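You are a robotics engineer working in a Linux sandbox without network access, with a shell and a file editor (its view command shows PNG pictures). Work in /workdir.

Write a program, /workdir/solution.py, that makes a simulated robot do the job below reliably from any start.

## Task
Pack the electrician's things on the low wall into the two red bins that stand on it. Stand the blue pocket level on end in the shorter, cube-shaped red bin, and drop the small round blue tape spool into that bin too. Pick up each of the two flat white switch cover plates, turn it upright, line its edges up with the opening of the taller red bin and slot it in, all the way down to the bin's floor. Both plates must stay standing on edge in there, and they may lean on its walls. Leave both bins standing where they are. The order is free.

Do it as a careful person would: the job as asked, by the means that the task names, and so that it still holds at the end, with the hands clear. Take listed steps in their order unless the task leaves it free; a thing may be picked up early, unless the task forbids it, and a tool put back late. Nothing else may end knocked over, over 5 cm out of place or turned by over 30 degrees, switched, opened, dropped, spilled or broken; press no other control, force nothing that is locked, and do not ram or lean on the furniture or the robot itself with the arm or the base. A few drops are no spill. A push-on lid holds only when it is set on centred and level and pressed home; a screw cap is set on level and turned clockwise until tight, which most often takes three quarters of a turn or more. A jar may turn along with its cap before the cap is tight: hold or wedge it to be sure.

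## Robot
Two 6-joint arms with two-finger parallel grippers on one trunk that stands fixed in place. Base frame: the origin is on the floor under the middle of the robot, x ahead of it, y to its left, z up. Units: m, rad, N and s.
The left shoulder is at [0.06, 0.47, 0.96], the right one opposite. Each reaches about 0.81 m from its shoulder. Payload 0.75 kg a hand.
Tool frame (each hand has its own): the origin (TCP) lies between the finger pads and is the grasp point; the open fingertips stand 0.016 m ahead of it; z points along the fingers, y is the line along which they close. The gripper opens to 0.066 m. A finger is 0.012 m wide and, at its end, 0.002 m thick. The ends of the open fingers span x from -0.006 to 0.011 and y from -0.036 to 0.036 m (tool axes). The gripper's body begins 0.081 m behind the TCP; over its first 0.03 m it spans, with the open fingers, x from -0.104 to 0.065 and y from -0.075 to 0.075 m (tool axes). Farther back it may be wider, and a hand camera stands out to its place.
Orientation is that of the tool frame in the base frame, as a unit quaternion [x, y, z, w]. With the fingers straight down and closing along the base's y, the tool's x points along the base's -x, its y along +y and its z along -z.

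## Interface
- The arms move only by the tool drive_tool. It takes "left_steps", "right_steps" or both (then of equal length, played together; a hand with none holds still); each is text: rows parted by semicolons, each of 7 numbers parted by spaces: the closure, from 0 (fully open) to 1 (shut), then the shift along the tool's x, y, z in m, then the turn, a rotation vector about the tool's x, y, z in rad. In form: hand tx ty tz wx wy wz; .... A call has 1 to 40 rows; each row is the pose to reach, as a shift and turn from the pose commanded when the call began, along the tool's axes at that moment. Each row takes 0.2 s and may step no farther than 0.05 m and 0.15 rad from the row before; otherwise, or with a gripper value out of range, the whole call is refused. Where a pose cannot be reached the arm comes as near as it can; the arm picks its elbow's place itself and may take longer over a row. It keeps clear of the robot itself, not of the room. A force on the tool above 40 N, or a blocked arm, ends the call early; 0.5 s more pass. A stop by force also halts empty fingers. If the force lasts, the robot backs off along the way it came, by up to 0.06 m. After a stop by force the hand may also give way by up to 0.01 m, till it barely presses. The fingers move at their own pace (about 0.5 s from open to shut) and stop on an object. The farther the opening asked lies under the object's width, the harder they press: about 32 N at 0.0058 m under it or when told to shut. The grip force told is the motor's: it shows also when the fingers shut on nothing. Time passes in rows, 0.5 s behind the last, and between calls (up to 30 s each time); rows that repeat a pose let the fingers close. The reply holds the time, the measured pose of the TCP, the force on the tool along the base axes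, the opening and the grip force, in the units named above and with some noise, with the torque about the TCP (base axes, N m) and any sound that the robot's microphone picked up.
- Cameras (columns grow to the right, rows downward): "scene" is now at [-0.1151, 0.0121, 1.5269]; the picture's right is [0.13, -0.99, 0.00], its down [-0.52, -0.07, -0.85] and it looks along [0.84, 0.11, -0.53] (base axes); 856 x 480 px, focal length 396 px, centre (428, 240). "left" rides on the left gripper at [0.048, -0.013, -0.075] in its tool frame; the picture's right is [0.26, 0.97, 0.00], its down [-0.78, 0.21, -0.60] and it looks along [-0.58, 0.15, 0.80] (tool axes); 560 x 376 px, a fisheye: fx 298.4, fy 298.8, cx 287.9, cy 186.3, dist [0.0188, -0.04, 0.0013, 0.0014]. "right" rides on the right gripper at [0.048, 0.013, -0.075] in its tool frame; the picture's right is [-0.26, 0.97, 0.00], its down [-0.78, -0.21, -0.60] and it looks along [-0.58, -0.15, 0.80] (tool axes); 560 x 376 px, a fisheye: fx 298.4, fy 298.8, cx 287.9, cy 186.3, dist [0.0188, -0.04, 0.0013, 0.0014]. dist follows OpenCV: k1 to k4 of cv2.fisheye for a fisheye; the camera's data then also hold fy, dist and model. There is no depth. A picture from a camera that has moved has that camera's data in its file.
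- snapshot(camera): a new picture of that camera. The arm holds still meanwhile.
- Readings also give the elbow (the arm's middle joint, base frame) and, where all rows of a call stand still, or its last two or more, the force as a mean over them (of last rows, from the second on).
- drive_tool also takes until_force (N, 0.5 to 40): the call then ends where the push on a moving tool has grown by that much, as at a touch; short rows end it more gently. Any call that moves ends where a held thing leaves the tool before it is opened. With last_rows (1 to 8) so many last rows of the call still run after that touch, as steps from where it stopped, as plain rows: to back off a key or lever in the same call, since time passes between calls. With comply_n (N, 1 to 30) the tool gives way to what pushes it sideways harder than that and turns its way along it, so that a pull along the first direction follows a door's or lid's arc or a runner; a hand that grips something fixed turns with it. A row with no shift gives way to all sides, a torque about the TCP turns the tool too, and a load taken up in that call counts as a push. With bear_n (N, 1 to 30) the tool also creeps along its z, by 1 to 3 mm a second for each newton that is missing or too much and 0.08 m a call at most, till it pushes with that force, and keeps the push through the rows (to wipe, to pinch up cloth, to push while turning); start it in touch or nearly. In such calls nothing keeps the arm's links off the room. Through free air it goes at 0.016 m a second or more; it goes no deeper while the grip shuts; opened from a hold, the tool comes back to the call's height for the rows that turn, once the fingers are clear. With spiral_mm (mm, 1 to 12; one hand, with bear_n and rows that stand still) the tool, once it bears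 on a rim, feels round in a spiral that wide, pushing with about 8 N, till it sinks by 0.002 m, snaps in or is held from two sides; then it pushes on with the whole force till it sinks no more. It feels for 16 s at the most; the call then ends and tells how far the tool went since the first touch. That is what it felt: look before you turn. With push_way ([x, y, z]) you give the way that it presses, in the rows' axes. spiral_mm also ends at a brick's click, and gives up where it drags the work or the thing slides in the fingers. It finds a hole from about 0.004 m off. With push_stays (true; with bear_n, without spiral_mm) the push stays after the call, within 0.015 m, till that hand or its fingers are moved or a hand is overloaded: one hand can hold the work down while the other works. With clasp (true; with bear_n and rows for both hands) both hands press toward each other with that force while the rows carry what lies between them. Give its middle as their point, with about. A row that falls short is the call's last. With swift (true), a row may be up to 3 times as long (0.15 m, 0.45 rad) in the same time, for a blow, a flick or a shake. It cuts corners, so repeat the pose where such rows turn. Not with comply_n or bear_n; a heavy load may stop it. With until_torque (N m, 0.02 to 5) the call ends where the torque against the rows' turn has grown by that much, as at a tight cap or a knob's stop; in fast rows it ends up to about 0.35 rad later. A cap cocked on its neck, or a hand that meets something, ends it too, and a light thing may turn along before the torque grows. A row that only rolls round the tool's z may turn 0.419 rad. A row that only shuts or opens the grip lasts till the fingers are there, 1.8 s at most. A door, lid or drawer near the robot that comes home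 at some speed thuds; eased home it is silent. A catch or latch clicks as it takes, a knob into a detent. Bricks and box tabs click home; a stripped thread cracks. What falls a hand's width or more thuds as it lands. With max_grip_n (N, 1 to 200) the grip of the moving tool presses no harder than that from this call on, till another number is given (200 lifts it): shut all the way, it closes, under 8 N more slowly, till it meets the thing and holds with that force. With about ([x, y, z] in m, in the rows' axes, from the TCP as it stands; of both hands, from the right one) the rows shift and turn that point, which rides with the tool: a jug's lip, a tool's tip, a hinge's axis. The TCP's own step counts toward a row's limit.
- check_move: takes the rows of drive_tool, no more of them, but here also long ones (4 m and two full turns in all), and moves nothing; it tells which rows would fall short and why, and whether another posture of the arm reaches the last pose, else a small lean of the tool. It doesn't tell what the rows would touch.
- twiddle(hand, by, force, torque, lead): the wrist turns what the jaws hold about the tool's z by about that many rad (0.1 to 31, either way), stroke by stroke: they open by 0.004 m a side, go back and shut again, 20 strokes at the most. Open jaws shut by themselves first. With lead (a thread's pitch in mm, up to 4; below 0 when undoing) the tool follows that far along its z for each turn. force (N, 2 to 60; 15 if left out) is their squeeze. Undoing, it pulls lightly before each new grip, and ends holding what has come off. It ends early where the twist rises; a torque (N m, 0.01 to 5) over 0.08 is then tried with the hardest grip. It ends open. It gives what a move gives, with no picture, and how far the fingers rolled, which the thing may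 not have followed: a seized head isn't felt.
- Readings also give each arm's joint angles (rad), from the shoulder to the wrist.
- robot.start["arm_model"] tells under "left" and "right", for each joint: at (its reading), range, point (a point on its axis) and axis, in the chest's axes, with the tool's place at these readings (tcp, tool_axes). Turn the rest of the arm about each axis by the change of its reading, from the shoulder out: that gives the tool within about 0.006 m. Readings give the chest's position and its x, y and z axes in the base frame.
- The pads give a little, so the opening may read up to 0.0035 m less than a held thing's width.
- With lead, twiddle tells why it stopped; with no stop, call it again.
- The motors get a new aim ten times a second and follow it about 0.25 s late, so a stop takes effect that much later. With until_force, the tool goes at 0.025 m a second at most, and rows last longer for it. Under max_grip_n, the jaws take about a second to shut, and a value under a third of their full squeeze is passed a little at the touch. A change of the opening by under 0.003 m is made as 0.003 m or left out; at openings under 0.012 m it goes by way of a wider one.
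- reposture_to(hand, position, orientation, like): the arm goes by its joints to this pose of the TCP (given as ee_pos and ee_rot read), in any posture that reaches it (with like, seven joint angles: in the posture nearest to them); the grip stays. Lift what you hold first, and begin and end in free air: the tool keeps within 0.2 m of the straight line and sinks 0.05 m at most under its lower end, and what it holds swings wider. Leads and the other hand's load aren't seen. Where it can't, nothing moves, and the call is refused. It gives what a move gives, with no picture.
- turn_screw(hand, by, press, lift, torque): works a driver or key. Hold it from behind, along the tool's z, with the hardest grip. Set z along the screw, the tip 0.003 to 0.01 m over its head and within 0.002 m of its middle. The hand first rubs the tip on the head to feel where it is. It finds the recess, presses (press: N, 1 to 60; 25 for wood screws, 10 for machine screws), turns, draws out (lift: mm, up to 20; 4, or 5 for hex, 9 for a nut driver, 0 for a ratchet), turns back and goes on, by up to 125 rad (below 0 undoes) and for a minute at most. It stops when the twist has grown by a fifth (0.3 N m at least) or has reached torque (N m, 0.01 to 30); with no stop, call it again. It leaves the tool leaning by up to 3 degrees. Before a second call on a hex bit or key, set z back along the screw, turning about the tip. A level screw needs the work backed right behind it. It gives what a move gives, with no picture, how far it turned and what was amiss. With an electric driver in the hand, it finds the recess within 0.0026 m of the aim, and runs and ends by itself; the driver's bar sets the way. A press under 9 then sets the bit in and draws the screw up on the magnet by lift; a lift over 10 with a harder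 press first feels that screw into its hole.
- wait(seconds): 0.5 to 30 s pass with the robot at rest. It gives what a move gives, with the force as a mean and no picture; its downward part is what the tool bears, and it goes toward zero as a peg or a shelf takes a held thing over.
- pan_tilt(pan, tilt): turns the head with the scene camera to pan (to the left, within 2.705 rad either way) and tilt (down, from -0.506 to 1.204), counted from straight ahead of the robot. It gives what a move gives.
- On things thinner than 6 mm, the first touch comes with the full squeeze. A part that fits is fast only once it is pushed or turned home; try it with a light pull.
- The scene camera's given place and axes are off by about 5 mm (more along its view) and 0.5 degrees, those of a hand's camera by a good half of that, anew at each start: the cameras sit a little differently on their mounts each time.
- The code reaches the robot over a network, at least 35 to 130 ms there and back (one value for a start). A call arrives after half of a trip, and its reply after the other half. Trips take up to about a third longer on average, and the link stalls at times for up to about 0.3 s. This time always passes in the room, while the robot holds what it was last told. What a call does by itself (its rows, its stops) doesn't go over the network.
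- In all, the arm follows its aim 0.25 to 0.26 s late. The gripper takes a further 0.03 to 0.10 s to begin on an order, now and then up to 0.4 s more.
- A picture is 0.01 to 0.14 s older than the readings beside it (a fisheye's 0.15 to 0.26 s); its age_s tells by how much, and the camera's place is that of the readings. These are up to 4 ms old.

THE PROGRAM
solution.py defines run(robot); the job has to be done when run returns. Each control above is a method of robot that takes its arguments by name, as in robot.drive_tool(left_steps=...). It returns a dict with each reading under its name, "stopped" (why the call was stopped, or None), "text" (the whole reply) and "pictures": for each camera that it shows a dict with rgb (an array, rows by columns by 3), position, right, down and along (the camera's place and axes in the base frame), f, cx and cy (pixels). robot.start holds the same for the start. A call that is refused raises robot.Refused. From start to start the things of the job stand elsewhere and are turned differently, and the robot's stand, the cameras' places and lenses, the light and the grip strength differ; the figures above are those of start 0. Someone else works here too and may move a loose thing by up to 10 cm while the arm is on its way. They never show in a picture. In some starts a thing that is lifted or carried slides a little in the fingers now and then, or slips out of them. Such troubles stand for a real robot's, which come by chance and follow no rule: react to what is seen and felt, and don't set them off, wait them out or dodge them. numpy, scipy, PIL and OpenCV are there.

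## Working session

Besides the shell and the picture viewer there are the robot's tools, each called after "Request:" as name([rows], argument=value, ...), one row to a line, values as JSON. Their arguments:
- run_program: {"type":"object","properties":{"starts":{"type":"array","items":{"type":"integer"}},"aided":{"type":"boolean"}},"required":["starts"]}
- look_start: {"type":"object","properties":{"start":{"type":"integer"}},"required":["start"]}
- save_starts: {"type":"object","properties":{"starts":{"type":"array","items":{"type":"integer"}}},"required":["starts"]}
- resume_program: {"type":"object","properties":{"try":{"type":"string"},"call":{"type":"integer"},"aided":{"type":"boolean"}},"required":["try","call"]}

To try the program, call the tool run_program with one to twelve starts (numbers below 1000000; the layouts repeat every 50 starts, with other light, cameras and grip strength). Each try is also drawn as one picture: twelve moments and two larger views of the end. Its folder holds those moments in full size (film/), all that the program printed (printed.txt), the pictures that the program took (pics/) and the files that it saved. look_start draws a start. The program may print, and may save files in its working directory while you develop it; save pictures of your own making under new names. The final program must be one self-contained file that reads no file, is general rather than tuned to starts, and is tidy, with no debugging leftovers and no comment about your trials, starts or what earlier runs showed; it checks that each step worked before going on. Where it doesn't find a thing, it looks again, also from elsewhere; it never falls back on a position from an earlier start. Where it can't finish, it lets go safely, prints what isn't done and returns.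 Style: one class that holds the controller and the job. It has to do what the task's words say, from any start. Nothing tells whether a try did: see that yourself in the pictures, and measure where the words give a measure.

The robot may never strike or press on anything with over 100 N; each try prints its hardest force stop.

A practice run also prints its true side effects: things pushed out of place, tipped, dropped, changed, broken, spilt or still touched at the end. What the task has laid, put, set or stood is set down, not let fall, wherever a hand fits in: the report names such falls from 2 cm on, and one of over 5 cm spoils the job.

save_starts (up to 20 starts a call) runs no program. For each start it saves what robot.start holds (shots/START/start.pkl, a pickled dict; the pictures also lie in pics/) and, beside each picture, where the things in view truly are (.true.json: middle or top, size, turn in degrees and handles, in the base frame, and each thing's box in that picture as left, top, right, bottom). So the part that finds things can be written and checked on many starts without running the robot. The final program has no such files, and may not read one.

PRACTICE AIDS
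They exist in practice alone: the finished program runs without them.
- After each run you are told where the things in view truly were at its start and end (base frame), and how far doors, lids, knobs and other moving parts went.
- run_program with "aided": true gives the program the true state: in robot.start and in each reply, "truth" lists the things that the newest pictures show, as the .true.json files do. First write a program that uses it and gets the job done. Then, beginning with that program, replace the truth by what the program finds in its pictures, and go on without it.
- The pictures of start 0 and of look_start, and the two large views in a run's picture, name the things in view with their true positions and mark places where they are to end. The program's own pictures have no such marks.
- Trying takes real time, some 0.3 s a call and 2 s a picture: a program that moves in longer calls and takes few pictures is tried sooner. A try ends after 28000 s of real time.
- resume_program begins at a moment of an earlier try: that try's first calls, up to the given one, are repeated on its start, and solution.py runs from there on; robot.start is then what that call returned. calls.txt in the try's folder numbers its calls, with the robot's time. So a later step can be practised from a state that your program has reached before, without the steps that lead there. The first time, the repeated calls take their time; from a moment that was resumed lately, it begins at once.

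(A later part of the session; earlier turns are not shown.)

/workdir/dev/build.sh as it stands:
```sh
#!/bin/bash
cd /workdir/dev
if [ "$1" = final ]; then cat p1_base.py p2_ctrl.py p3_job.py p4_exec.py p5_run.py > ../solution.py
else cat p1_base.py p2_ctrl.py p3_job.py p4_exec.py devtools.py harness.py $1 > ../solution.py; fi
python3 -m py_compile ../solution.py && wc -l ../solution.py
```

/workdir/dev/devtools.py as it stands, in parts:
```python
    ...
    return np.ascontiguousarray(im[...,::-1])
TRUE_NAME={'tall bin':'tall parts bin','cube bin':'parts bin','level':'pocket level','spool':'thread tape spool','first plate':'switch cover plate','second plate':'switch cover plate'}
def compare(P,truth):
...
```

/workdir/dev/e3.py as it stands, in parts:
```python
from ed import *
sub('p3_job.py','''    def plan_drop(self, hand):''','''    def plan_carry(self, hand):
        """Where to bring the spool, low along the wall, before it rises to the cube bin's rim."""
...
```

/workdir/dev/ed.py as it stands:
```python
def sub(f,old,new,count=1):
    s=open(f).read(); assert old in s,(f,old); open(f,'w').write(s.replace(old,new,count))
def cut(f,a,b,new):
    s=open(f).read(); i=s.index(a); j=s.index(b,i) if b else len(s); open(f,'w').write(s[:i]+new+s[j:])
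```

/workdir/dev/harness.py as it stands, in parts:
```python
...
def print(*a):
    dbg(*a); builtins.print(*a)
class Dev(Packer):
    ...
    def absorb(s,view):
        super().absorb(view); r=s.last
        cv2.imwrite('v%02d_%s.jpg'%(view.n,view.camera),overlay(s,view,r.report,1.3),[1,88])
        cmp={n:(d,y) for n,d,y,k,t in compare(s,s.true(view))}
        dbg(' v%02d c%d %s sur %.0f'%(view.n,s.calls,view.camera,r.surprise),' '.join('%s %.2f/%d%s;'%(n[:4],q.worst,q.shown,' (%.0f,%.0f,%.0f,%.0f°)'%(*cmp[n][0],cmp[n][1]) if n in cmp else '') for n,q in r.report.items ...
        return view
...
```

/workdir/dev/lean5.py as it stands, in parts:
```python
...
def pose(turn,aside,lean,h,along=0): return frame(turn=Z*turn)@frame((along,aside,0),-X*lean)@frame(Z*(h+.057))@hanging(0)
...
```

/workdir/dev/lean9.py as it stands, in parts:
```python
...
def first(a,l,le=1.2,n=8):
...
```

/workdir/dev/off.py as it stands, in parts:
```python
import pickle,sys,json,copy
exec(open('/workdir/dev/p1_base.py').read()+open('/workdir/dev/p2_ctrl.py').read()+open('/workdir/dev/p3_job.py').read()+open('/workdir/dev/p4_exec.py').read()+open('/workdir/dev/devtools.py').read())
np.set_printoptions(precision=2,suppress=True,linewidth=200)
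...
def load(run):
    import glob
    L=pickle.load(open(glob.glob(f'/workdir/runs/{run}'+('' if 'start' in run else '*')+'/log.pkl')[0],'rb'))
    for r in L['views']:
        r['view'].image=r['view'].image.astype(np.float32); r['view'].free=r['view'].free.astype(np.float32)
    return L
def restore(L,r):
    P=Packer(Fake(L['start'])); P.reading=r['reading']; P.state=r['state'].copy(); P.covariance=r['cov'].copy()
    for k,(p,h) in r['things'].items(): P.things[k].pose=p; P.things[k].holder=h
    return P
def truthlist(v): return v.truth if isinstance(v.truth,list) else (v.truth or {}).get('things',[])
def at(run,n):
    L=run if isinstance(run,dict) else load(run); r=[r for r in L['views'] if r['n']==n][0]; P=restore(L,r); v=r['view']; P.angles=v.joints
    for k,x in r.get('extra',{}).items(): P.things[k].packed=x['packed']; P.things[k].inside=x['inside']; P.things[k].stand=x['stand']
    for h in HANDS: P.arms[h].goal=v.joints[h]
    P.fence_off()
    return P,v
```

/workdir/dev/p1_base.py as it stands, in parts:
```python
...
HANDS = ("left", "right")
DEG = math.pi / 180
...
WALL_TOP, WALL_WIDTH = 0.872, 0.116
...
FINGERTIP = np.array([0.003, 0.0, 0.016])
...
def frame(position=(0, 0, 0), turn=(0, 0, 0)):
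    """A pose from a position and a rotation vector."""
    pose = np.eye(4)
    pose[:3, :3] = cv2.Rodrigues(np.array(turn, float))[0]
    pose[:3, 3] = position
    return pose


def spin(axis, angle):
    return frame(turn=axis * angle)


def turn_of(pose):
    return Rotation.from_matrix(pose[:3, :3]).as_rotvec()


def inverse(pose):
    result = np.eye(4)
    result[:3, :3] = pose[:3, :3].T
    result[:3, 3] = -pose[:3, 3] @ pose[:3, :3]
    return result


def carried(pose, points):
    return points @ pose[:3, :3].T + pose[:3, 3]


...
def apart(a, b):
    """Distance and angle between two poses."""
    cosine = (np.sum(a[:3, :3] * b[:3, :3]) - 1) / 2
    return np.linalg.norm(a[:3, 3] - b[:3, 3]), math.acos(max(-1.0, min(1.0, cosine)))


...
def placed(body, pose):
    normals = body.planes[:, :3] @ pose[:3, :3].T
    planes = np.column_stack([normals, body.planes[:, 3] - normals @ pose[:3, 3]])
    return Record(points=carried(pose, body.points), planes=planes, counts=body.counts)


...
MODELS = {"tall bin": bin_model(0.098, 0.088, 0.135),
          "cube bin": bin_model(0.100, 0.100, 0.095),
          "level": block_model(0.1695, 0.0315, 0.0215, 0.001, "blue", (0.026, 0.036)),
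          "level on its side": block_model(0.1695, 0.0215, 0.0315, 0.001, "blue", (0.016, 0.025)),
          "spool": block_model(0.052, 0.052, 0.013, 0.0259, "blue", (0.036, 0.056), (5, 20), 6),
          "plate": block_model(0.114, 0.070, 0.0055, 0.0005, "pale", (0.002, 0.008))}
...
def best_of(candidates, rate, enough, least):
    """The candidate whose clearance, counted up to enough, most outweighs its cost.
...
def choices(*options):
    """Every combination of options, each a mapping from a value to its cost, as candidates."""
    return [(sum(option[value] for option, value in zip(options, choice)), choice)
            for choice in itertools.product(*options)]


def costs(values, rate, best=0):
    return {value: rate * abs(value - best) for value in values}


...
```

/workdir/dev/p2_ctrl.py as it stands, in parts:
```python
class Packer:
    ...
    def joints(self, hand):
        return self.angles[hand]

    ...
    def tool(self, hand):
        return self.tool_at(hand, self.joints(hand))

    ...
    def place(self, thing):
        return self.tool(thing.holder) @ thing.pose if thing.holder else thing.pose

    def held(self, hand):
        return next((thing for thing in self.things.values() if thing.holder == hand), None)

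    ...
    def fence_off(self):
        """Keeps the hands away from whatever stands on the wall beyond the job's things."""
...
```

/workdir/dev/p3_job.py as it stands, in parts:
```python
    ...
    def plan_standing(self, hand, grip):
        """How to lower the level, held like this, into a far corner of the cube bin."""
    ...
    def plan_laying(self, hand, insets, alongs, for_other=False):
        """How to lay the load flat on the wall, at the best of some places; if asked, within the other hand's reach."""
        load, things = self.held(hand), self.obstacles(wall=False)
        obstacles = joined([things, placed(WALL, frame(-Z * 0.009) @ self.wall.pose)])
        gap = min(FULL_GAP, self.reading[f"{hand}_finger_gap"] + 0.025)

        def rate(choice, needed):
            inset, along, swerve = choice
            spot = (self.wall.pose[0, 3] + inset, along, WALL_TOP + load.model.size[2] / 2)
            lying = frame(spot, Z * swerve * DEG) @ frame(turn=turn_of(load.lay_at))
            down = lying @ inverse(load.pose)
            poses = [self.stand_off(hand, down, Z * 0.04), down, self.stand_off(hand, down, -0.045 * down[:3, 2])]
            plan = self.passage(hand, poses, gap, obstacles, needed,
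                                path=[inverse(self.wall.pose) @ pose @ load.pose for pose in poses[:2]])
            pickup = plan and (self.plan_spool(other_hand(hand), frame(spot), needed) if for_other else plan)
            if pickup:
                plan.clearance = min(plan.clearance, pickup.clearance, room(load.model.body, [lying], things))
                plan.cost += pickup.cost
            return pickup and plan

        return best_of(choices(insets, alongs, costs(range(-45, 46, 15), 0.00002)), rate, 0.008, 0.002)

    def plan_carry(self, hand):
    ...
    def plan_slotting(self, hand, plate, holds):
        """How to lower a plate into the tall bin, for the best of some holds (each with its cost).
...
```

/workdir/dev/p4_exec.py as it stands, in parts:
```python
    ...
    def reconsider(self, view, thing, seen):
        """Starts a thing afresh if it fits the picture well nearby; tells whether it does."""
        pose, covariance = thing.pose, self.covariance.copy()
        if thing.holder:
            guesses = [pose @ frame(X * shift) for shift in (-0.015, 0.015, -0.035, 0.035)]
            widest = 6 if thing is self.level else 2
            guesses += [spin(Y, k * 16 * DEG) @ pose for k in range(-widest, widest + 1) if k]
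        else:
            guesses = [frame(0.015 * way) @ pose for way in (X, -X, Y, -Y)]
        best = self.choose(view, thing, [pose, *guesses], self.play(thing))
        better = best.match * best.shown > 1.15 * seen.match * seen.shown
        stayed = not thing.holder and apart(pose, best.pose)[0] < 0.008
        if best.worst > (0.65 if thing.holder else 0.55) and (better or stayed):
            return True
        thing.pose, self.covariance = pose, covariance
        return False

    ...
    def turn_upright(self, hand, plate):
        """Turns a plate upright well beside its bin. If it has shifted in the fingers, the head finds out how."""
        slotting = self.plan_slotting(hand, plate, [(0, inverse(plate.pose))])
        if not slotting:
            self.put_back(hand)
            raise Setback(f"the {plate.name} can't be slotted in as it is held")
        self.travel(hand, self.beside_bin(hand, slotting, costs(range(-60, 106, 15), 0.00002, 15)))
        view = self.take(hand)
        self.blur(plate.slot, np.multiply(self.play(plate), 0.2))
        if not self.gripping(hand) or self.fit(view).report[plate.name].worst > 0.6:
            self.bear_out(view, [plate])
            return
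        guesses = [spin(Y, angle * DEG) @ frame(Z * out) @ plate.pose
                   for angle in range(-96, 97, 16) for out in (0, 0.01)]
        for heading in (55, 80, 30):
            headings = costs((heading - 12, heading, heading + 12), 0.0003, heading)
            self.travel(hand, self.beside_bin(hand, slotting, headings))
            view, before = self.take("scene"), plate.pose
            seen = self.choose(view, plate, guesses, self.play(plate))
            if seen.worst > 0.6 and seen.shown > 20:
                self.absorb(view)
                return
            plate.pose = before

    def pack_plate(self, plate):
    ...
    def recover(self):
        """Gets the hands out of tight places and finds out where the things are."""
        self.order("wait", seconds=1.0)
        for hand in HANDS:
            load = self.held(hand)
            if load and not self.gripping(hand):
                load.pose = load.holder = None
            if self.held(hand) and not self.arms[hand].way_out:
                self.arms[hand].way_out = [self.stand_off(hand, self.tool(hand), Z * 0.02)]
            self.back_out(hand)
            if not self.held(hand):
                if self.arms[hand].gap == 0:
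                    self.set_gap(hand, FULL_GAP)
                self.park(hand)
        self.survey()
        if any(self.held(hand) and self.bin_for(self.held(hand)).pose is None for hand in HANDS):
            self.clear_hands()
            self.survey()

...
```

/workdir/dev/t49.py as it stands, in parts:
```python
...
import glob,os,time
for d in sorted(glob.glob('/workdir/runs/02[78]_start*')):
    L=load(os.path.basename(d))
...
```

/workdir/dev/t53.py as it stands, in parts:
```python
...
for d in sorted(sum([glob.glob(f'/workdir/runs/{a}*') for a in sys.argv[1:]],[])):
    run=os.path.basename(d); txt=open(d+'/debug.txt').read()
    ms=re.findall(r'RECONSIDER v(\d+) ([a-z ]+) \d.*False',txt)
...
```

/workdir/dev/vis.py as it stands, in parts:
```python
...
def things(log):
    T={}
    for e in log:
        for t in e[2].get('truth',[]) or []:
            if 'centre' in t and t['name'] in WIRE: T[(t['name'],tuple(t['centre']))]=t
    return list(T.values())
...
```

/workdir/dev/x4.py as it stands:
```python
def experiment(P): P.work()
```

View /tmp/a.png

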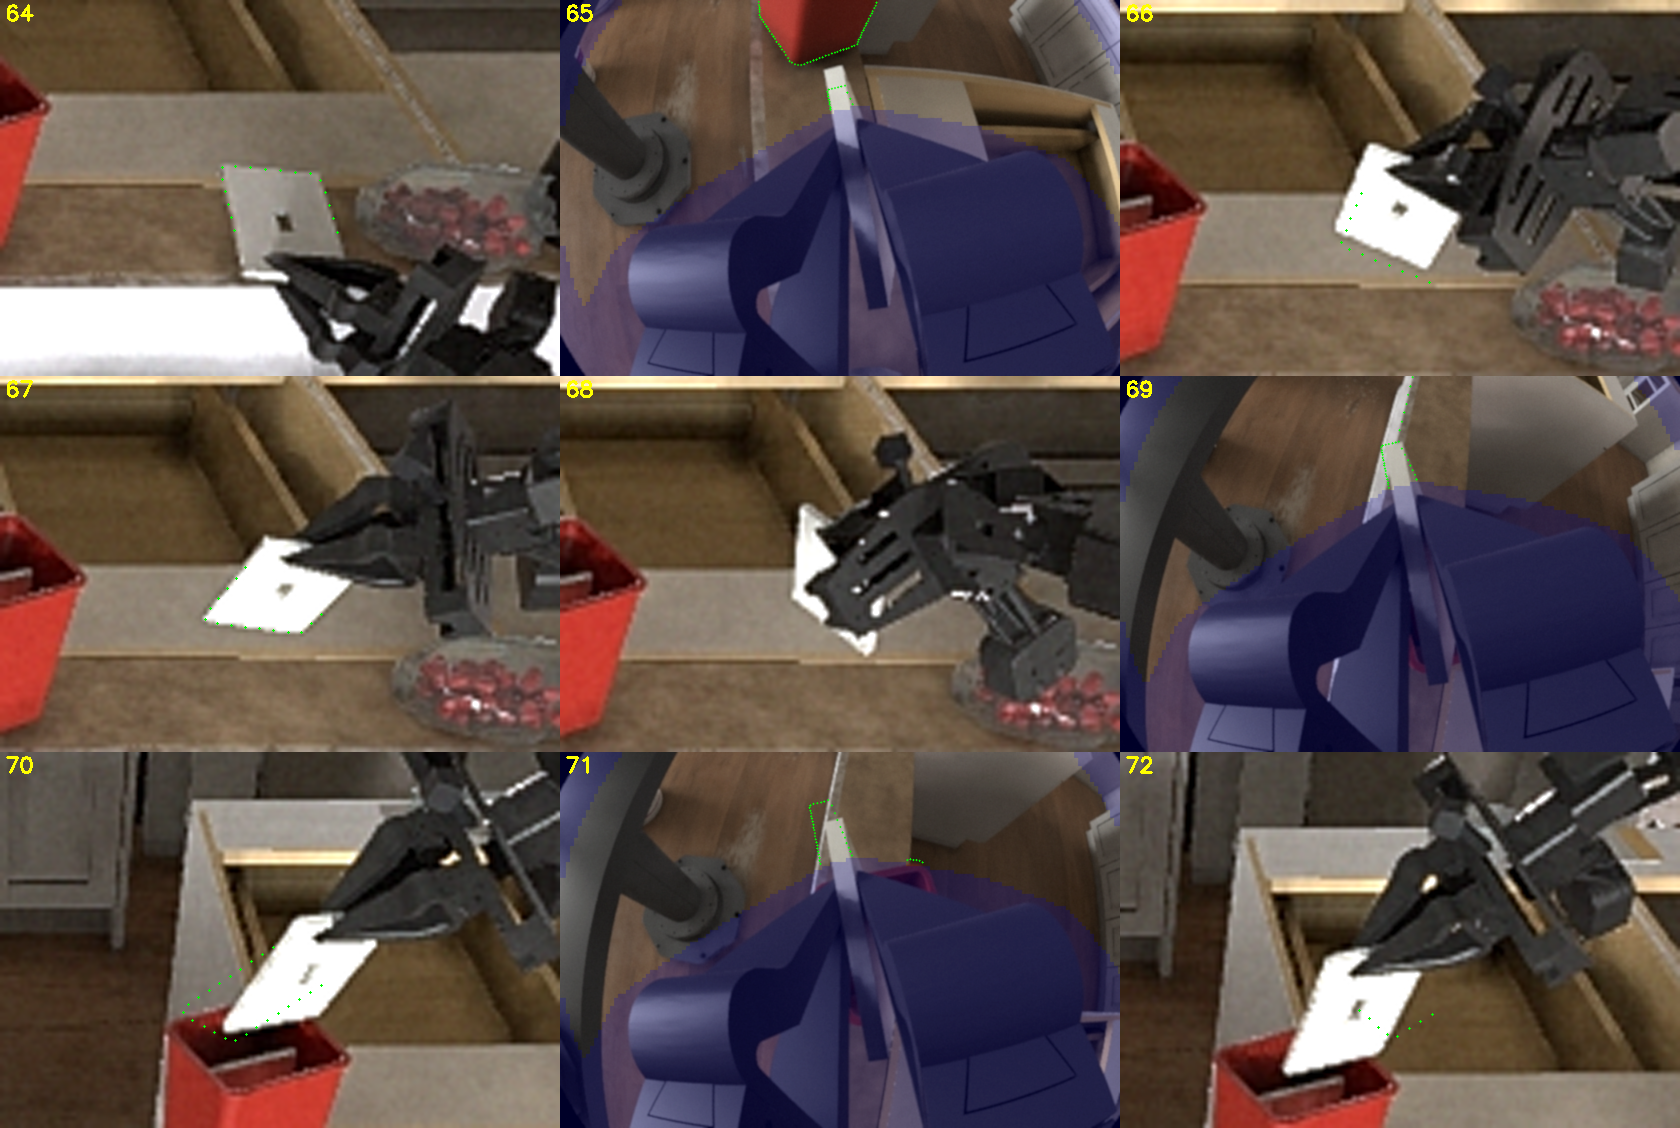

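```bash
cd /workdir/dev; cat > t56.py <<'E'
exec(open('off.py').read())
import glob,os,re
for d in sorted(glob.glob('/workdir/runs/0'+sys.argv[1]+'_start*')):
    run=os.path.basename(d)
    if not os.path.exists(d+'/log.pkl'): continue
    txt=open(d+'/debug.txt').read()
    ns=[(int(n),l) for l in txt.split('\n') for n in re.findall(r'(?:RECONSIDER|SHOWN) v(\d+)',l) if 'plate' in l or 'SHOWN' in l]
    if not ns: continue
    L=pickle.load(open(d+'/log.pkl','rb')); V={r['n']:r for r in L['views']}
    for n,l in ns:
        r=V[n]; t=[(k,p) for k,(p,h) in r['things'].items() if h and 'plate' in k]
        if not t: continue
        k,p=t[0]; nx=V.get(n+1); p2=nx and nx['things'][k][1] and nx['things'][k][0]
        P=restore(L,r); P.angles=r['view'].joints; tr=[q for q in truthlist(r['view']) if q['name']==TRUE_NAME[k] and 'centre' in q]
        T=P.tool('right'); tr=min(tr,key=lambda q:np.linalg.norm(q['centre']-T[:3,3])) if tr else None
        b=[q for q in truthlist(r['view']) if q['name']=='tall parts bin' and 'centre' in q]
        off=(P.tall.pose[:3,3]-b[0]['centre']) if b else 0
        c=tr and carried(inverse(T),np.array(tr['centre'])+off)
        f=lambda v:'(%3.0f %3.0f %3.0f)'%tuple(v*1e3) if v is not None else '-'
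        print(run,n,r['view'].camera[:2],'before',f(p[:3,3]),'after',f(p2[:3,3]) if isinstance(p2,np.ndarray) else '-','true',f(c) if tr else '-','' if b else '?',re.sub(r'.*?v\d+ (\w+ plate )?','',l,1))
E
python3 t56.py '[23][3-8]' 2>&1 | cut -c1-170
```

```text
/workdir/dev/t56.py:20: DeprecationWarning: 'count' is passed as positional argument
  print(run,n,r['view'].camera[:2],'before',f(p[:3,3]),'after',f(p2[:3,3]) if isinstance(p2,np.ndarray) else '-','true',f(c) if tr else '-','' if b else '?',re.sub(r'.*?v
023_start20 75 ri before (-44   0  29) after (-43  -0  29) true ( -6 -15  48)  0.57/0.31/17 False moved 0 mm 0°
023_start20 76 sc before (-43  -0  29) after (-43  -0  29) true ( -6 -15  48)  0.08/0.07/16 False moved 0 mm 0°
023_start20 80 ri before (-44  -0  28) after (-44  -0  28) true ( 29   4  61)  0.44/0.18/15 False moved 0 mm 0°
023_start20 88 ri before (-44  -0  28) after - true ( 38  -0  62)  0.44/0.19/14 False moved 0 mm 0°
023_start25 67 ri before (-32   0  44) after (-24   0  47) true (-25  -1  45)  0.64/0.41/35 True moved 9 mm 1°
026_start53 45 sc before (-32  -0  45) after (-34  -0  45) true (-33  -0  44)  0.98/0.97/28
026_start53 61 sc before (-32   0  45) after (-29  -0  46) true (-28  -0  46)  0.97/0.96/28
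026_start68 61 sc before (-33  -0  45) after (-38  -1  45) true (-37   1  46)  0.98/0.98/27
026_start77 44 ri before (-31   1  45) after (-31   1  45) true (-29   2  47)  0.38/0.20/53 False moved 0 mm 0°
026_start77 47 ri before (-31   1  46) after (-31   1  46) true (-25  -3  56)  0.35/0.12/51 False moved 0 mm 0°
026_start77 50 ri before (-31   1  46) after (-31   1  46) true (-30   2  47)  0.48/0.31/51 False moved 0 mm 0°
026_start77 53 ri before (-31   1  46) after (-31   1  46) true (-26  -4  58)  0.53/0.35/52 False moved 0 mm 0°
026_start77 56 ri before (-31   1  46) after (-32   1  46) true (-31   1  46)  0.70/0.58/49 False moved 0 mm 0°
027_start105 36 sc before (-33   0  43) after (-38  -1  52) true (-35  -8  47)  0.92/0.89/30
027_start105 69 sc before (-31  -0  44) after (-35  -1  42) true (-35   1  43)  0.97/0.96/31
027_start109 49 sc before (-32   0  43) after (-33  -0  57) true (-32  -1  57)  0.94/0.93/31
027_start109 65 sc before (-32   0  45) after (-38  -0  46) true (-37  -1  47)  0.95/0.93/30
028_start109 72 sc before (-30   0  44) after (-33  -0  44) true (-32  -2  44)  0.96/0.94/30
028_start116 54 sc before (-32  -0  45) after (-35  -1  47) true (-33  -4  46)  0.97/0.96/27
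028_start116 87 sc before (-32   0  44) after (-31  -0  56) true (-30  -1  55)  0.98/0.97/30
028_start119 46 sc before (-16   0  53) after (-18  -0  52) true (-18  -1  52)  0.95/0.94/27
028_start119 74 sc before (-16  -0  54) after (-18  -0  53) true (-17  -0  53)  0.95/0.94/30
028_start22 42 ri before (-41  -0  28) after (-41  -0  28) true (-46   3  43)  0.48/0.37/20 False moved 0 mm 0°
028_start22 46 sc before (-38   0  35) after (-47  -1  41) true (-46  -2  40)  0.98/0.97/21
033_start109 53 sc before (-31   0  45) after (-31   0  44) true (-33   0  43)  0.69/0.52/18 False moved 0 mm 0°
033_start109 55 sc before (-31   0  44) after (-33  -0  43) true (-32  -0  44)  0.94/0.92/29
033_start115 53 sc before (-42  -1  29) after (-53  -1  34) true (-44  -7  30)  0.70/0.45/25 True moved 12 mm 1°
033_start115 87 sc before (-42   0  27) after (-51   0  36) true (-44  -7  33)  0.57/0.18/27 True moved 14 mm 2°
033_start116 34 sc before (-32   0  44) after (-35  -1  50) true (-34  -2  50)  0.98/0.98/30
033_start116 63 sc before (-42  -0  28) after (-48  -1  35) true (-46  -5  33)  0.98/0.97/27
033_start120 62 sc before (-32  -0  44) after (-38  -1  46) true (-35 -11  40)  0.95/0.94/27
033_start120 101 sc before (-44   0  29) after (-53  -1  37) true (-49  -7  33)  0.95/0.95/26
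033_start120 103 sc before (-52  -1  37) after (-41  -1  29) true (-41  -1  35)  0.46/0.29/14 True moved 14 mm 1°
033_start125 74 sc before (-43  -0  30) after (-43  -0  30) true (-39  -2  30)  0.93/0.91/20
033_start125 75 sc before (-43  -0  30) after (-43  -0  30) true (-40  -2  31)  1.00/0.99/20
033_start125 76 sc before (-43  -0  30) after (-43  -0  30) true (-39  -2  29)  0.94/0.92/18
033_start126 85 sc before (-44   0  27) after (-39   0  34) true (-37   0  31)  0.97/0.97/27
033_start128 32 sc before (-23   0  57) after (-22   0  56) true (-23  -1  58)  0.66/0.52/23 False moved 0 mm 0°
033_start27 71 ri before (-44   1  31) after (-44   1  31) true (-54   1  33)  0.00/0.00/15 False moved 0 mm 0°
033_start27 75 sc before (-47   1  27) after (-57  -0  32) true (-56  -0  32)  0.98/0.98/24
034_start124 32 sc before (-33   0  44) after (-33  -0  44) true (-34  -0  44)  0.60/0.28/19 False moved 0 mm 0°
034_start124 34 sc before (-33  -0  44) after (-33  -0  41) true (-33   1  42)  0.97/0.97/27
034_start129 55 ri before (-39  -0  28) after (-47  -0  15) true (-43  -4  31)  0.34/0.15/21 True moved 15 mm 16°
034_start27 50 ri before (-42   1  33) after (-51   1  20) true (-48   1  33)  0.09/0.03/19 True moved 16 mm 17°
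034_start70 48 sc before (-31  -0  45) after (-30  -1  50) true (-29  -2  49)  0.94/0.93/30
034_start70 72 sc before (-43  -0  29) after (-52  -1  27) true (-50  -2  28)  0.97/0.96/25
035_start150 34 sc before (-31  -0  45) after (-30  -0  45) true (-29  -0  45)  0.99/0.98/23
035_start150 66 sc before (-43  -0  29) after (-46  -0  28) true (-44  -2  28)  0.97/0.96/21
035_start151 66 sc before (-43   0  30) after (-43   0  30) true (-32   6  29)  0.80/0.75/12
035_start151 67 sc before (-43   0  30) after (-43   0  30) true (-36   6  28)  0.93/0.91/15
035_start151 68 sc before (-43   0  30) after (-43   0  30) true (-29   4  29)  0.14/0.14/14
035_start151 69 ri before (-43   0  30) after (-13  -4  42) true (-34   1  30)  0.51/0.37/30 True moved 36 mm 43°
035_start151 70 sc before (-13  -4  42) after (-25  -3  28) true (-34   1  30)  0.14/0.13/23 True moved 21 mm 34°
035_start151 71 ri before (-25  -3  28) after (-34  -2  -4) true (-35  -1  31)  0.44/0.32/36 True moved 31 mm 45°
035_start152 42 sc before (-31   0  46) after (-28  -0  52) true (-27  -1  52)  0.97/0.96/33
035_start152 62 sc before (-33   0  44) after (-32  -0  46) true (-31  -0  46)  0.98/0.97/30
035_start153 55 sc before (-43   0  29) after (-42   0  30) true (-44  -0  29)  0.42/0.24/15 False moved 0 mm 0°
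035_start153 57 sc before (-42   0  30) after (-42   0  28) true (-42   2  29)  0.99/0.99/21
035_start155 34 sc before (-31   0  45) after (-32   0  44) true (-33   1  45)  0.52/0.17/20 False moved 0 mm 0°
035_start155 36 sc before (-32   0  44) after (-33  -1  47) true (-32  -1  47)  0.94/0.92/28
035_start155 58 sc before (-44   0  28) after (-45   0  28) true (-46  -0  26)  0.43/0.16/18 False moved 0 mm 0°
035_start155 60 sc before (-45   0  28) after (-50  -1  31) true (-48  -2  31)  0.95/0.94/26
035_start157 75 ri before (-45  -0  30) after (-45  -0  30) true (-49  -1  40)  0.00/0.00/14 False moved 0 mm 0°
035_start157 79 sc before (-44  -1  35) after (-44  -1  35) true (-48  -0  40)  0.98/0.98/15
035_start157 80 sc before (-44  -1  35) after (-44  -1  35) true (-48   0  40)  0.91/0.87/18
035_start157 81 sc before (-44  -1  35) after (-44  -1  35) true (-48  -0  39)  0.99/0.99/10
035_start157 82 ri before (-44  -1  35) after (-44  -1  35) true (-52  -0  45)  0.00/0.00/13 False moved 0 mm 0°
035_start159 38 sc before (-32   0  44) after (-31  -0  51) true (-30  -3  52)  0.98/0.98/34
035_start159 54 sc before (-32   0  44) after (-32  -0  42) true (-30  -1  43)  0.98/0.98/32
035_start160 69 sc before (-44   0  28) after (-44   0  28) true (-35   0  49)  0.99/0.99/19
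035_start160 70 sc before (-44   0  28) after (-35  -0  47) true (-33   2  49)  0.96/0.96/23
035_start160 72 sc before (-34   0  47) after (-45   1  55) true (-42   1  55)  0.59/0.28/20 True moved 14 mm 1°
035_start161 75 sc before (-43   0  29) after (-44   0  27) true (-46   0  28)  0.68/0.45/19 False moved 0 mm 0°
```

```bash
cd /workdir/dev; cp p*.py bak/; python3 - <<'E'
from ed import *
f='p4_exec.py'
sub(f,'''        """Starts a thing afresh if it fits the picture well nearby; tells whether it does."""
        pose, covariance = thing.pose, self.covariance.copy()
''','''        """Starts a thing afresh if it fits the picture well nearby; tells whether it does.

        A hand's camera sees the plate in its fingers edge-on, which isn't enough to place it anew.
        """
        if thing.holder == view.camera and thing.model is MODELS["plate"]:
            return False
        pose, covariance = thing.pose, self.covariance.copy()
''')
sub(f,'''            if seen.worst > 0.6 and seen.shown > 20:
                self.absorb(view)
                return
            plate.pose = before
''','''            if seen.worst < 0.7 or seen.shown < 14:
                plate.pose = before
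                continue
            self.absorb(view)
            if seen.shown > 18:
                return
''')
sub(f,'''            if self.held(hand) and not self.arms[hand].way_out:
''','''            if self.held(hand) and not self.arms[hand].way_out and self.place(load)[2, 3] < WALL_TOP + 0.22:
''')
E
cat > t57.py <<'E'
exec(open('off.py').read())
import time
run,n,name=sys.argv[1],int(sys.argv[2]),sys.argv[3]; L=load(run)
P,v=at(L,n); t=P.things[name]; h=t.holder; p0=t.pose.copy()
for r in L['views']:
    if r['n']<n and not r['things'][name][1]: lay=r['things'][name][0]
for h_ in HANDS: P.arms[h_].goal=v.joints[h_]
T=P.tool(h)
# lay_at: the flat pose nearest to the held one
r=[r for r in L['views'] if r['things'][name][1] and r['n']<=n][0]; Q,_=at(L,r['n']); t.lay_at=frame(lay[:3,3])@frame(turn=turn_of(Q.place(Q.things[name])))
t.lay_at=min([lay@e for e in (spin(Z,0),spin(Z,math.pi),spin(X,math.pi),spin(Y,math.pi))],key=lambda a:apart(a,t.lay_at)[1])
for a in range(-105,106,15):
    t.pose=frame(FINGERTIP*.5)@spin(Y,a*DEG)@frame(-FINGERTIP*.5)@p0; x,y=t.lay_at[:2,3]; t0=time.time()
    pl=P.plan_laying(h,costs((0.022, 0.03, 0.042, 0.056, 0.07), 0.05, x - P.wall.pose[0, 3]),costs(y + np.array([0, -0.015, 0.015, -0.04, 0.04, -0.08, 0.08]), 0.05, y))
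    t1=time.time()-t0
    sl=P.plan_slotting(h,t,[(0,inverse(t.pose))]) if 'plate' in name else P.plan_standing(h,t.pose)
    print(a,(t.pose[:3,3]*1e3).round(),'lay',pl and round(pl.clearance,4),'%.1fs'%t1,'pack',sl and round(sl.clearance,4))
E
python3 t57.py 035_start151 65 "first plate"; grep -n "gap 0.000" ../runs/035_start150/debug.txt; grep -n -A3 "gap 0.000" ../runs/035_start150/debug.txt | cut -c1-60
```

```text
-105 [ -8.   0. -41.] lay None 0.2s pack None
-90 [-20.   0. -37.] lay None 0.1s pack None
-75 [-31.   0. -30.] lay None 0.2s pack None
-60 [-40.   0. -20.] lay None 0.2s pack None
-45 [-46.   0.  -8.] lay None 0.2s pack None
-30 [-48.   0.   5.] lay None 0.2s pack 0.0048
-15 [-48.   0.  18.] lay None 0.3s pack None
0 [-43.   0.  30.] lay None 0.3s pack None
15 [-36.   0.  41.] lay None 0.3s pack 0.0032
30 [-26.   0.  50.] lay None 0.3s pack None
45 [-15.   0.  55.] lay None 0.3s pack None
60 [-2.  0. 58.] lay None 0.3s pack None
75 [11.  0. 57.] lay None 0.3s pack 0.003
90 [23.  0. 53.] lay None 0.3s pack None
105 [34.  0. 46.] lay None 0.2s pack None
9:   c28 gap 0.000 -> 0.0312
27:   c78 gap 0.000 -> 0.0413
28:   c79 gap 0.000 -> 0.0405
57:   c147 gap 0.000 -> 0.0043
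112:   c287 gap 0.000 -> 0.0043
9:   c28 gap 0.000 -> 0.0312
10- v09 c31 left sur 1 cube 0.98/54 (3,0,0,0°); leve 0.94/79
11-  PLAN cube bin 0.0s ('cl 0.0148', array([ 0.22,  0.02,  
12-   ROUTE [(577, 245, 1003), (579, 260, 1041), (582, 275, 
--
27:   c78 gap 0.000 -> 0.0413
28:   c79 gap 0.000 -> 0.0405
29- v18 c82 left sur 9 wall 0.93/13; tall 0.81/71 (6,2,1,0°)
30-   ROUTE [(562, -19, 911), (566, -19, 911), (569, 66, 911
31-  PLAN cube bin 0.8s ('cl 0.0058', array([ 0.07,  0.44,  
--
57:   c147 gap 0.000 -> 0.0043
58- v32 c150 scene sur 0 wall 0.99/33; tall 0.92/54 (6,1,0,-
59-   ROUTE [(545, -328, 911), (548, -330, 933), (551, -332,
60-   ROUTE [(575, -349, 977), (575, -349, 976), (575, -349,
--
112:   c287 gap 0.000 -> 0.0043
113- v64 c290 scene sur 0 wall 0.99/31; tall 0.90/54 (6,0,0,
114-   ROUTE [(543, -426, 910), (547, -416, 918), (551, -407
115-   ROUTE [(574, -349, 976), (574, -349, 976), (574, -349
```

```bash
cd /workdir/dev; python3 - <<'E'
from ed import *
sub('off.py','''    P.fence_off()
''','''    first=[q for q in L['views'] if q['n']>3][0]
    ys=[placed(P.things[k].model.body,p).points[:,1] for k,(p,h) in first['things'].items() if p is not None and k!='wall' and not h]
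    P.span=(min(y.min() for y in ys),max(y.max() for y in ys))
    P.fence_off()
''')
E
python3 t57.py 035_start151 65 "first plate"; python3 t57.py 035_start150 33 "second plate";  python3 t57.py 035_start150 9 "level"
```

```text
-105 [ -8.   0. -41.] lay None 0.1s pack None
-90 [-20.   0. -37.] lay None 0.1s pack None
-75 [-31.   0. -30.] lay None 0.2s pack None
-60 [-40.   0. -20.] lay None 0.2s pack None
-45 [-46.   0.  -8.] lay None 0.2s pack None
-30 [-48.   0.   5.] lay None 0.2s pack 0.0047
-15 [-48.   0.  18.] lay 0.0051 0.2s pack 0.0039
0 [-43.   0.  30.] lay 0.0128 0.0s pack 0.0059
15 [-36.   0.  41.] lay 0.0176 0.1s pack 0.004
30 [-26.   0.  50.] lay 0.0183 0.1s pack None
45 [-15.   0.  55.] lay 0.0124 0.1s pack None
60 [-2.  0. 58.] lay 0.01 0.0s pack None
75 [11.  0. 57.] lay 0.011 0.1s pack 0.0045
90 [23.  0. 53.] lay 0.0095 0.1s pack 0.0041
105 [34.  0. 46.] lay 0.0114 0.1s pack 0.0032
-105 [-26.  -0. -33.] lay None 0.1s pack None
-90 [-35.  -0. -24.] lay None 0.1s pack None
-75 [-42.  -0. -14.] lay None 0.2s pack None
-60 [-46.  -0.  -2.] lay None 0.2s pack None
-45 [-47.  -0.  11.] lay 0.0022 0.2s pack 0.0058
-30 [-45.  -0.  24.] lay 0.0099 0.1s pack 0.0065
-15 [-39.  -0.  35.] lay 0.0076 0.1s pack 0.0037
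0 [-31.  -0.  45.] lay 0.0097 0.0s pack 0.0027
15 [-20.  -0.  52.] lay 0.0085 0.1s pack None
30 [-8. -0. 56.] lay 0.0156 0.1s pack None
45 [ 5. -0. 57.] lay 0.0097 0.0s pack None
60 [17. -0. 54.] lay 0.0086 0.0s pack None
75 [29. -0. 49.] lay 0.0141 0.1s pack 0.0067
90 [38. -0. 40.] lay 0.0141 0.1s pack 0.0049
105 [45. -0. 30.] lay 0.0133 0.1s pack 0.0083
-105 [-10.   0. -19.] lay None 0.2s pack None
-90 [-17.   0. -15.] lay None 0.2s pack None
-75 [-22.   0.  -9.] lay 0.0157 0.2s pack None
-60 [-26.   0.  -3.] lay 0.0085 0.1s pack None
-45 [-28.   0.   5.] lay 0.0097 0.0s pack None
-30 [-27.   0.  13.] lay 0.0165 0.0s pack 0.0052
-15 [-25.   0.  20.] lay 0.0149 0.0s pack 0.0097
0 [-21.   0.  26.] lay 0.0139 0.0s pack 0.014
15 [-16.   0.  32.] lay 0.0136 0.0s pack 0.0129
30 [-9.  0. 35.] lay 0.0085 0.1s pack 0.0126
45 [-2.  0. 37.] lay 0.0088 0.1s pack 0.0137
60 [ 6.  0. 37.] lay 0.008 0.1s pack 0.0146
75 [13.  0. 35.] lay 0.0054 0.2s pack 0.0118
90 [20.  0. 31.] lay None 0.1s pack 0.0112
105 [25.  0. 25.] lay None 0.1s pack 0.0107
```

```bash
cd /workdir/dev; python3 - <<'E'
from ed import *
f='p3_job.py'
sub(f,'''        """How to lay the load flat on the wall, at the best of some places; if asked, within the other hand's reach."""''',
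'''        """How to lay the load on the wall, at the best of some places; if asked, within the other hand's reach.

        It is laid flat, or with one end first where the hand would else meet the wall.
        """''')
sub(f,'''            inset, along, swerve = choice
            spot = (self.wall.pose[0, 3] + inset, along, WALL_TOP + load.model.size[2] / 2)
            lying = frame(spot, Z * swerve * DEG) @ frame(turn=turn_of(load.lay_at))
            down = lying @ inverse(load.pose)
''','''            inset, along, swerve, tip = choice
            spot = np.array([self.wall.pose[0, 3] + inset, along, WALL_TOP + load.model.size[2] / 2])
            lying = frame(spot, Z * swerve * DEG) @ frame(turn=turn_of(load.lay_at))
            tipped = frame(spot, np.cross(Z, lying[:3, :3] @ load.pose[2, :3]) * tip * DEG) @ frame(-spot) @ lying
            down = frame(Z * (WALL_TOP - placed(load.model.body, tipped).points[:, 2].min())) @ tipped @ inverse(load.pose)
''')
sub(f,'''        return best_of(choices(insets, alongs, costs(range(-45, 46, 15), 0.00002)), rate, 0.008, 0.002)
''','''        return best_of(choices(insets, alongs, costs(range(-45, 46, 15), 0.00002), costs((0, 25, 45), 0.0004)),
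                       rate, 0.008, 0.002)
''')
sub(f,'''            down = frame(Z * (WALL_TOP - placed(load.model.body, tipped).points[:, 2].min())) @ tipped @ inverse(load.pose)
''','''            tipped[2, 3] += WALL_TOP - placed(load.model.body, tipped).points[:, 2].min()
            down = tipped @ inverse(load.pose)
''')
E
sed -i "s/pl and round(pl.clearance,4)/pl and (round(pl.clearance,4),round(math.degrees(math.acos(min(1,abs(pl.path[1][2,2]))))))/" t57.py
python3 t57.py 035_start151 65 "first plate"; python3 t57.py 035_start150 33 "second plate" | head -5;  python3 t57.py 035_start150 9 "level" | sed -n '1,3p;13,15p'
```

```text
-105 [ -8.   0. -41.] lay (np.float64(0.0059), 45) 0.5s pack None
-90 [-20.   0. -37.] lay (np.float64(0.0074), 45) 0.5s pack None
-75 [-31.   0. -30.] lay (np.float64(0.0081), 45) 0.5s pack None
-60 [-40.   0. -20.] lay (np.float64(0.0081), 45) 0.5s pack None
-45 [-46.   0.  -8.] lay (np.float64(0.0072), 45) 0.6s pack None
-30 [-48.   0.   5.] lay (np.float64(0.0107), 25) 0.3s pack 0.0047
-15 [-48.   0.  18.] lay (np.float64(0.0051), 0) 0.2s pack 0.0039
0 [-43.   0.  30.] lay (np.float64(0.0128), 0) 0.0s pack 0.0059
15 [-36.   0.  41.] lay (np.float64(0.0176), 0) 0.1s pack 0.004
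30 [-26.   0.  50.] lay (np.float64(0.0183), 0) 0.1s pack None
45 [-15.   0.  55.] lay (np.float64(0.0124), 0) 0.1s pack None
60 [-2.  0. 58.] lay (np.float64(0.01), 0) 0.0s pack None
75 [11.  0. 57.] lay (np.float64(0.011), 0) 0.1s pack 0.0045
90 [23.  0. 53.] lay (np.float64(0.0095), 0) 0.1s pack 0.0041
105 [34.  0. 46.] lay (np.float64(0.0114), 0) 0.1s pack 0.0032
-105 [-26.  -0. -33.] lay (np.float64(0.0106), 45) 0.5s pack None
-90 [-35.  -0. -24.] lay (np.float64(0.0135), 45) 0.4s pack None
-75 [-42.  -0. -14.] lay (np.float64(0.0074), 25) 0.4s pack None
-60 [-46.  -0.  -2.] lay (np.float64(0.0074), 25) 0.3s pack None
-45 [-47.  -0.  11.] lay (np.float64(0.0022), 0) 0.2s pack 0.0058
-105 [-10.   0. -19.] lay (0.02, 24) 0.4s pack None
-90 [-17.   0. -15.] lay (0.02, 22) 0.5s pack None
-75 [-22.   0.  -9.] lay (np.float64(0.0157), 0) 0.2s pack None
75 [13.  0. 35.] lay (np.float64(0.0054), 0) 0.2s pack 0.0118
90 [20.  0. 31.] lay (np.float64(0.0092), 22) 0.2s pack 0.0112
105 [25.  0. 25.] lay (np.float64(0.0078), 18) 0.3s pack 0.0107
```

```bash
cd /workdir/dev; ./build.sh x4.py; grep -E "Setback|RECONS.*False|DISTRUST|REFUSED|SOUND|Trace" ../runs/035_start*/debug.txt | grep -v "start151.*no way" | sed 's/..\/runs\/035_//; s/\/debug.txt//; s/  */ /g' | cut -c1-140; grep -h STROKE ../runs/035_start*/debug.txt | awk '{print $3":"$7}' | tr '\n' ' '
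```

```text
2126 ../solution.py
start151: RECONSIDER v24 spool 0.00/0.00/107 False moved 0 mm 0°
start151:Setback: the spool isn't where it was
start153: RECONSIDER v5 cube bin 0.51/0.41/132 False moved 0 mm 0°
start153:Setback: the cube bin isn't where it was
start153: DISTRUST left
start153: RECONSIDER v55 second plate 0.42/0.24/15 False moved 0 mm 0°
start155: RECONSIDER v34 second plate 0.52/0.17/20 False moved 0 mm 0°
start155: RECONSIDER v58 first plate 0.43/0.16/18 False moved 0 mm 0°
start156:Setback: the left arm was stopped: stopped in row 6 (left hand): the held thing left the tool; the commanded pose is now the measur
start157: RECONSIDER v10 level 0.73/0.55/103 False moved 0 mm 0°
start157: RECONSIDER v13 level 0.76/0.58/81 False moved 0 mm 0°
start157: RECONSIDER v51 first plate 0.03/0.00/116 False moved 0 mm 0°
start157:Setback: the first plate isn't where it was
start157: RECONSIDER v75 first plate 0.00/0.00/14 False moved 0 mm 0°
start157:Setback: the first plate has turned in the fingers
start157: RECONSIDER v82 first plate 0.00/0.00/13 False moved 0 mm 0°
start158: SOUND 95 ['heard: thud']
start158: REFUSED 251 reposture_to it found no way there; nothing moved
start160:Setback: the left arm was stopped: stopped in row 5 (left hand): the held thing left the tool; the commanded pose is now the measur
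start160:Setback: the right hand finds no way to reach the tall bin
start160:Setback: the first plate can't be slotted in as it is held
start161: RECONSIDER v75 first plate 0.68/0.45/19 False moved 0 mm 0°
6:0 6:0 6:17 8:11 8:0 8:0 6:0 6:6 6:6 6:0 6:15 8:0 8:0 6:3 6:7 6:6 6:8 6:4 6:17 8:10 8:8 8:1 6:11 6:1 6:1 6:3 6:7 6:1 6:0 6:8 6:18 8:0 8:0 6:31 8:22 10:9 10:2 6:13 8:18 10:5 10:0 6:4 6:4 6:7 6:0 6:6 6:2 6:0 6:0 6:15 8:15 10:6 10:0 6:0 6:0 6:9 6:0 6:0 6:15 8:5 8:2 8:0 
```

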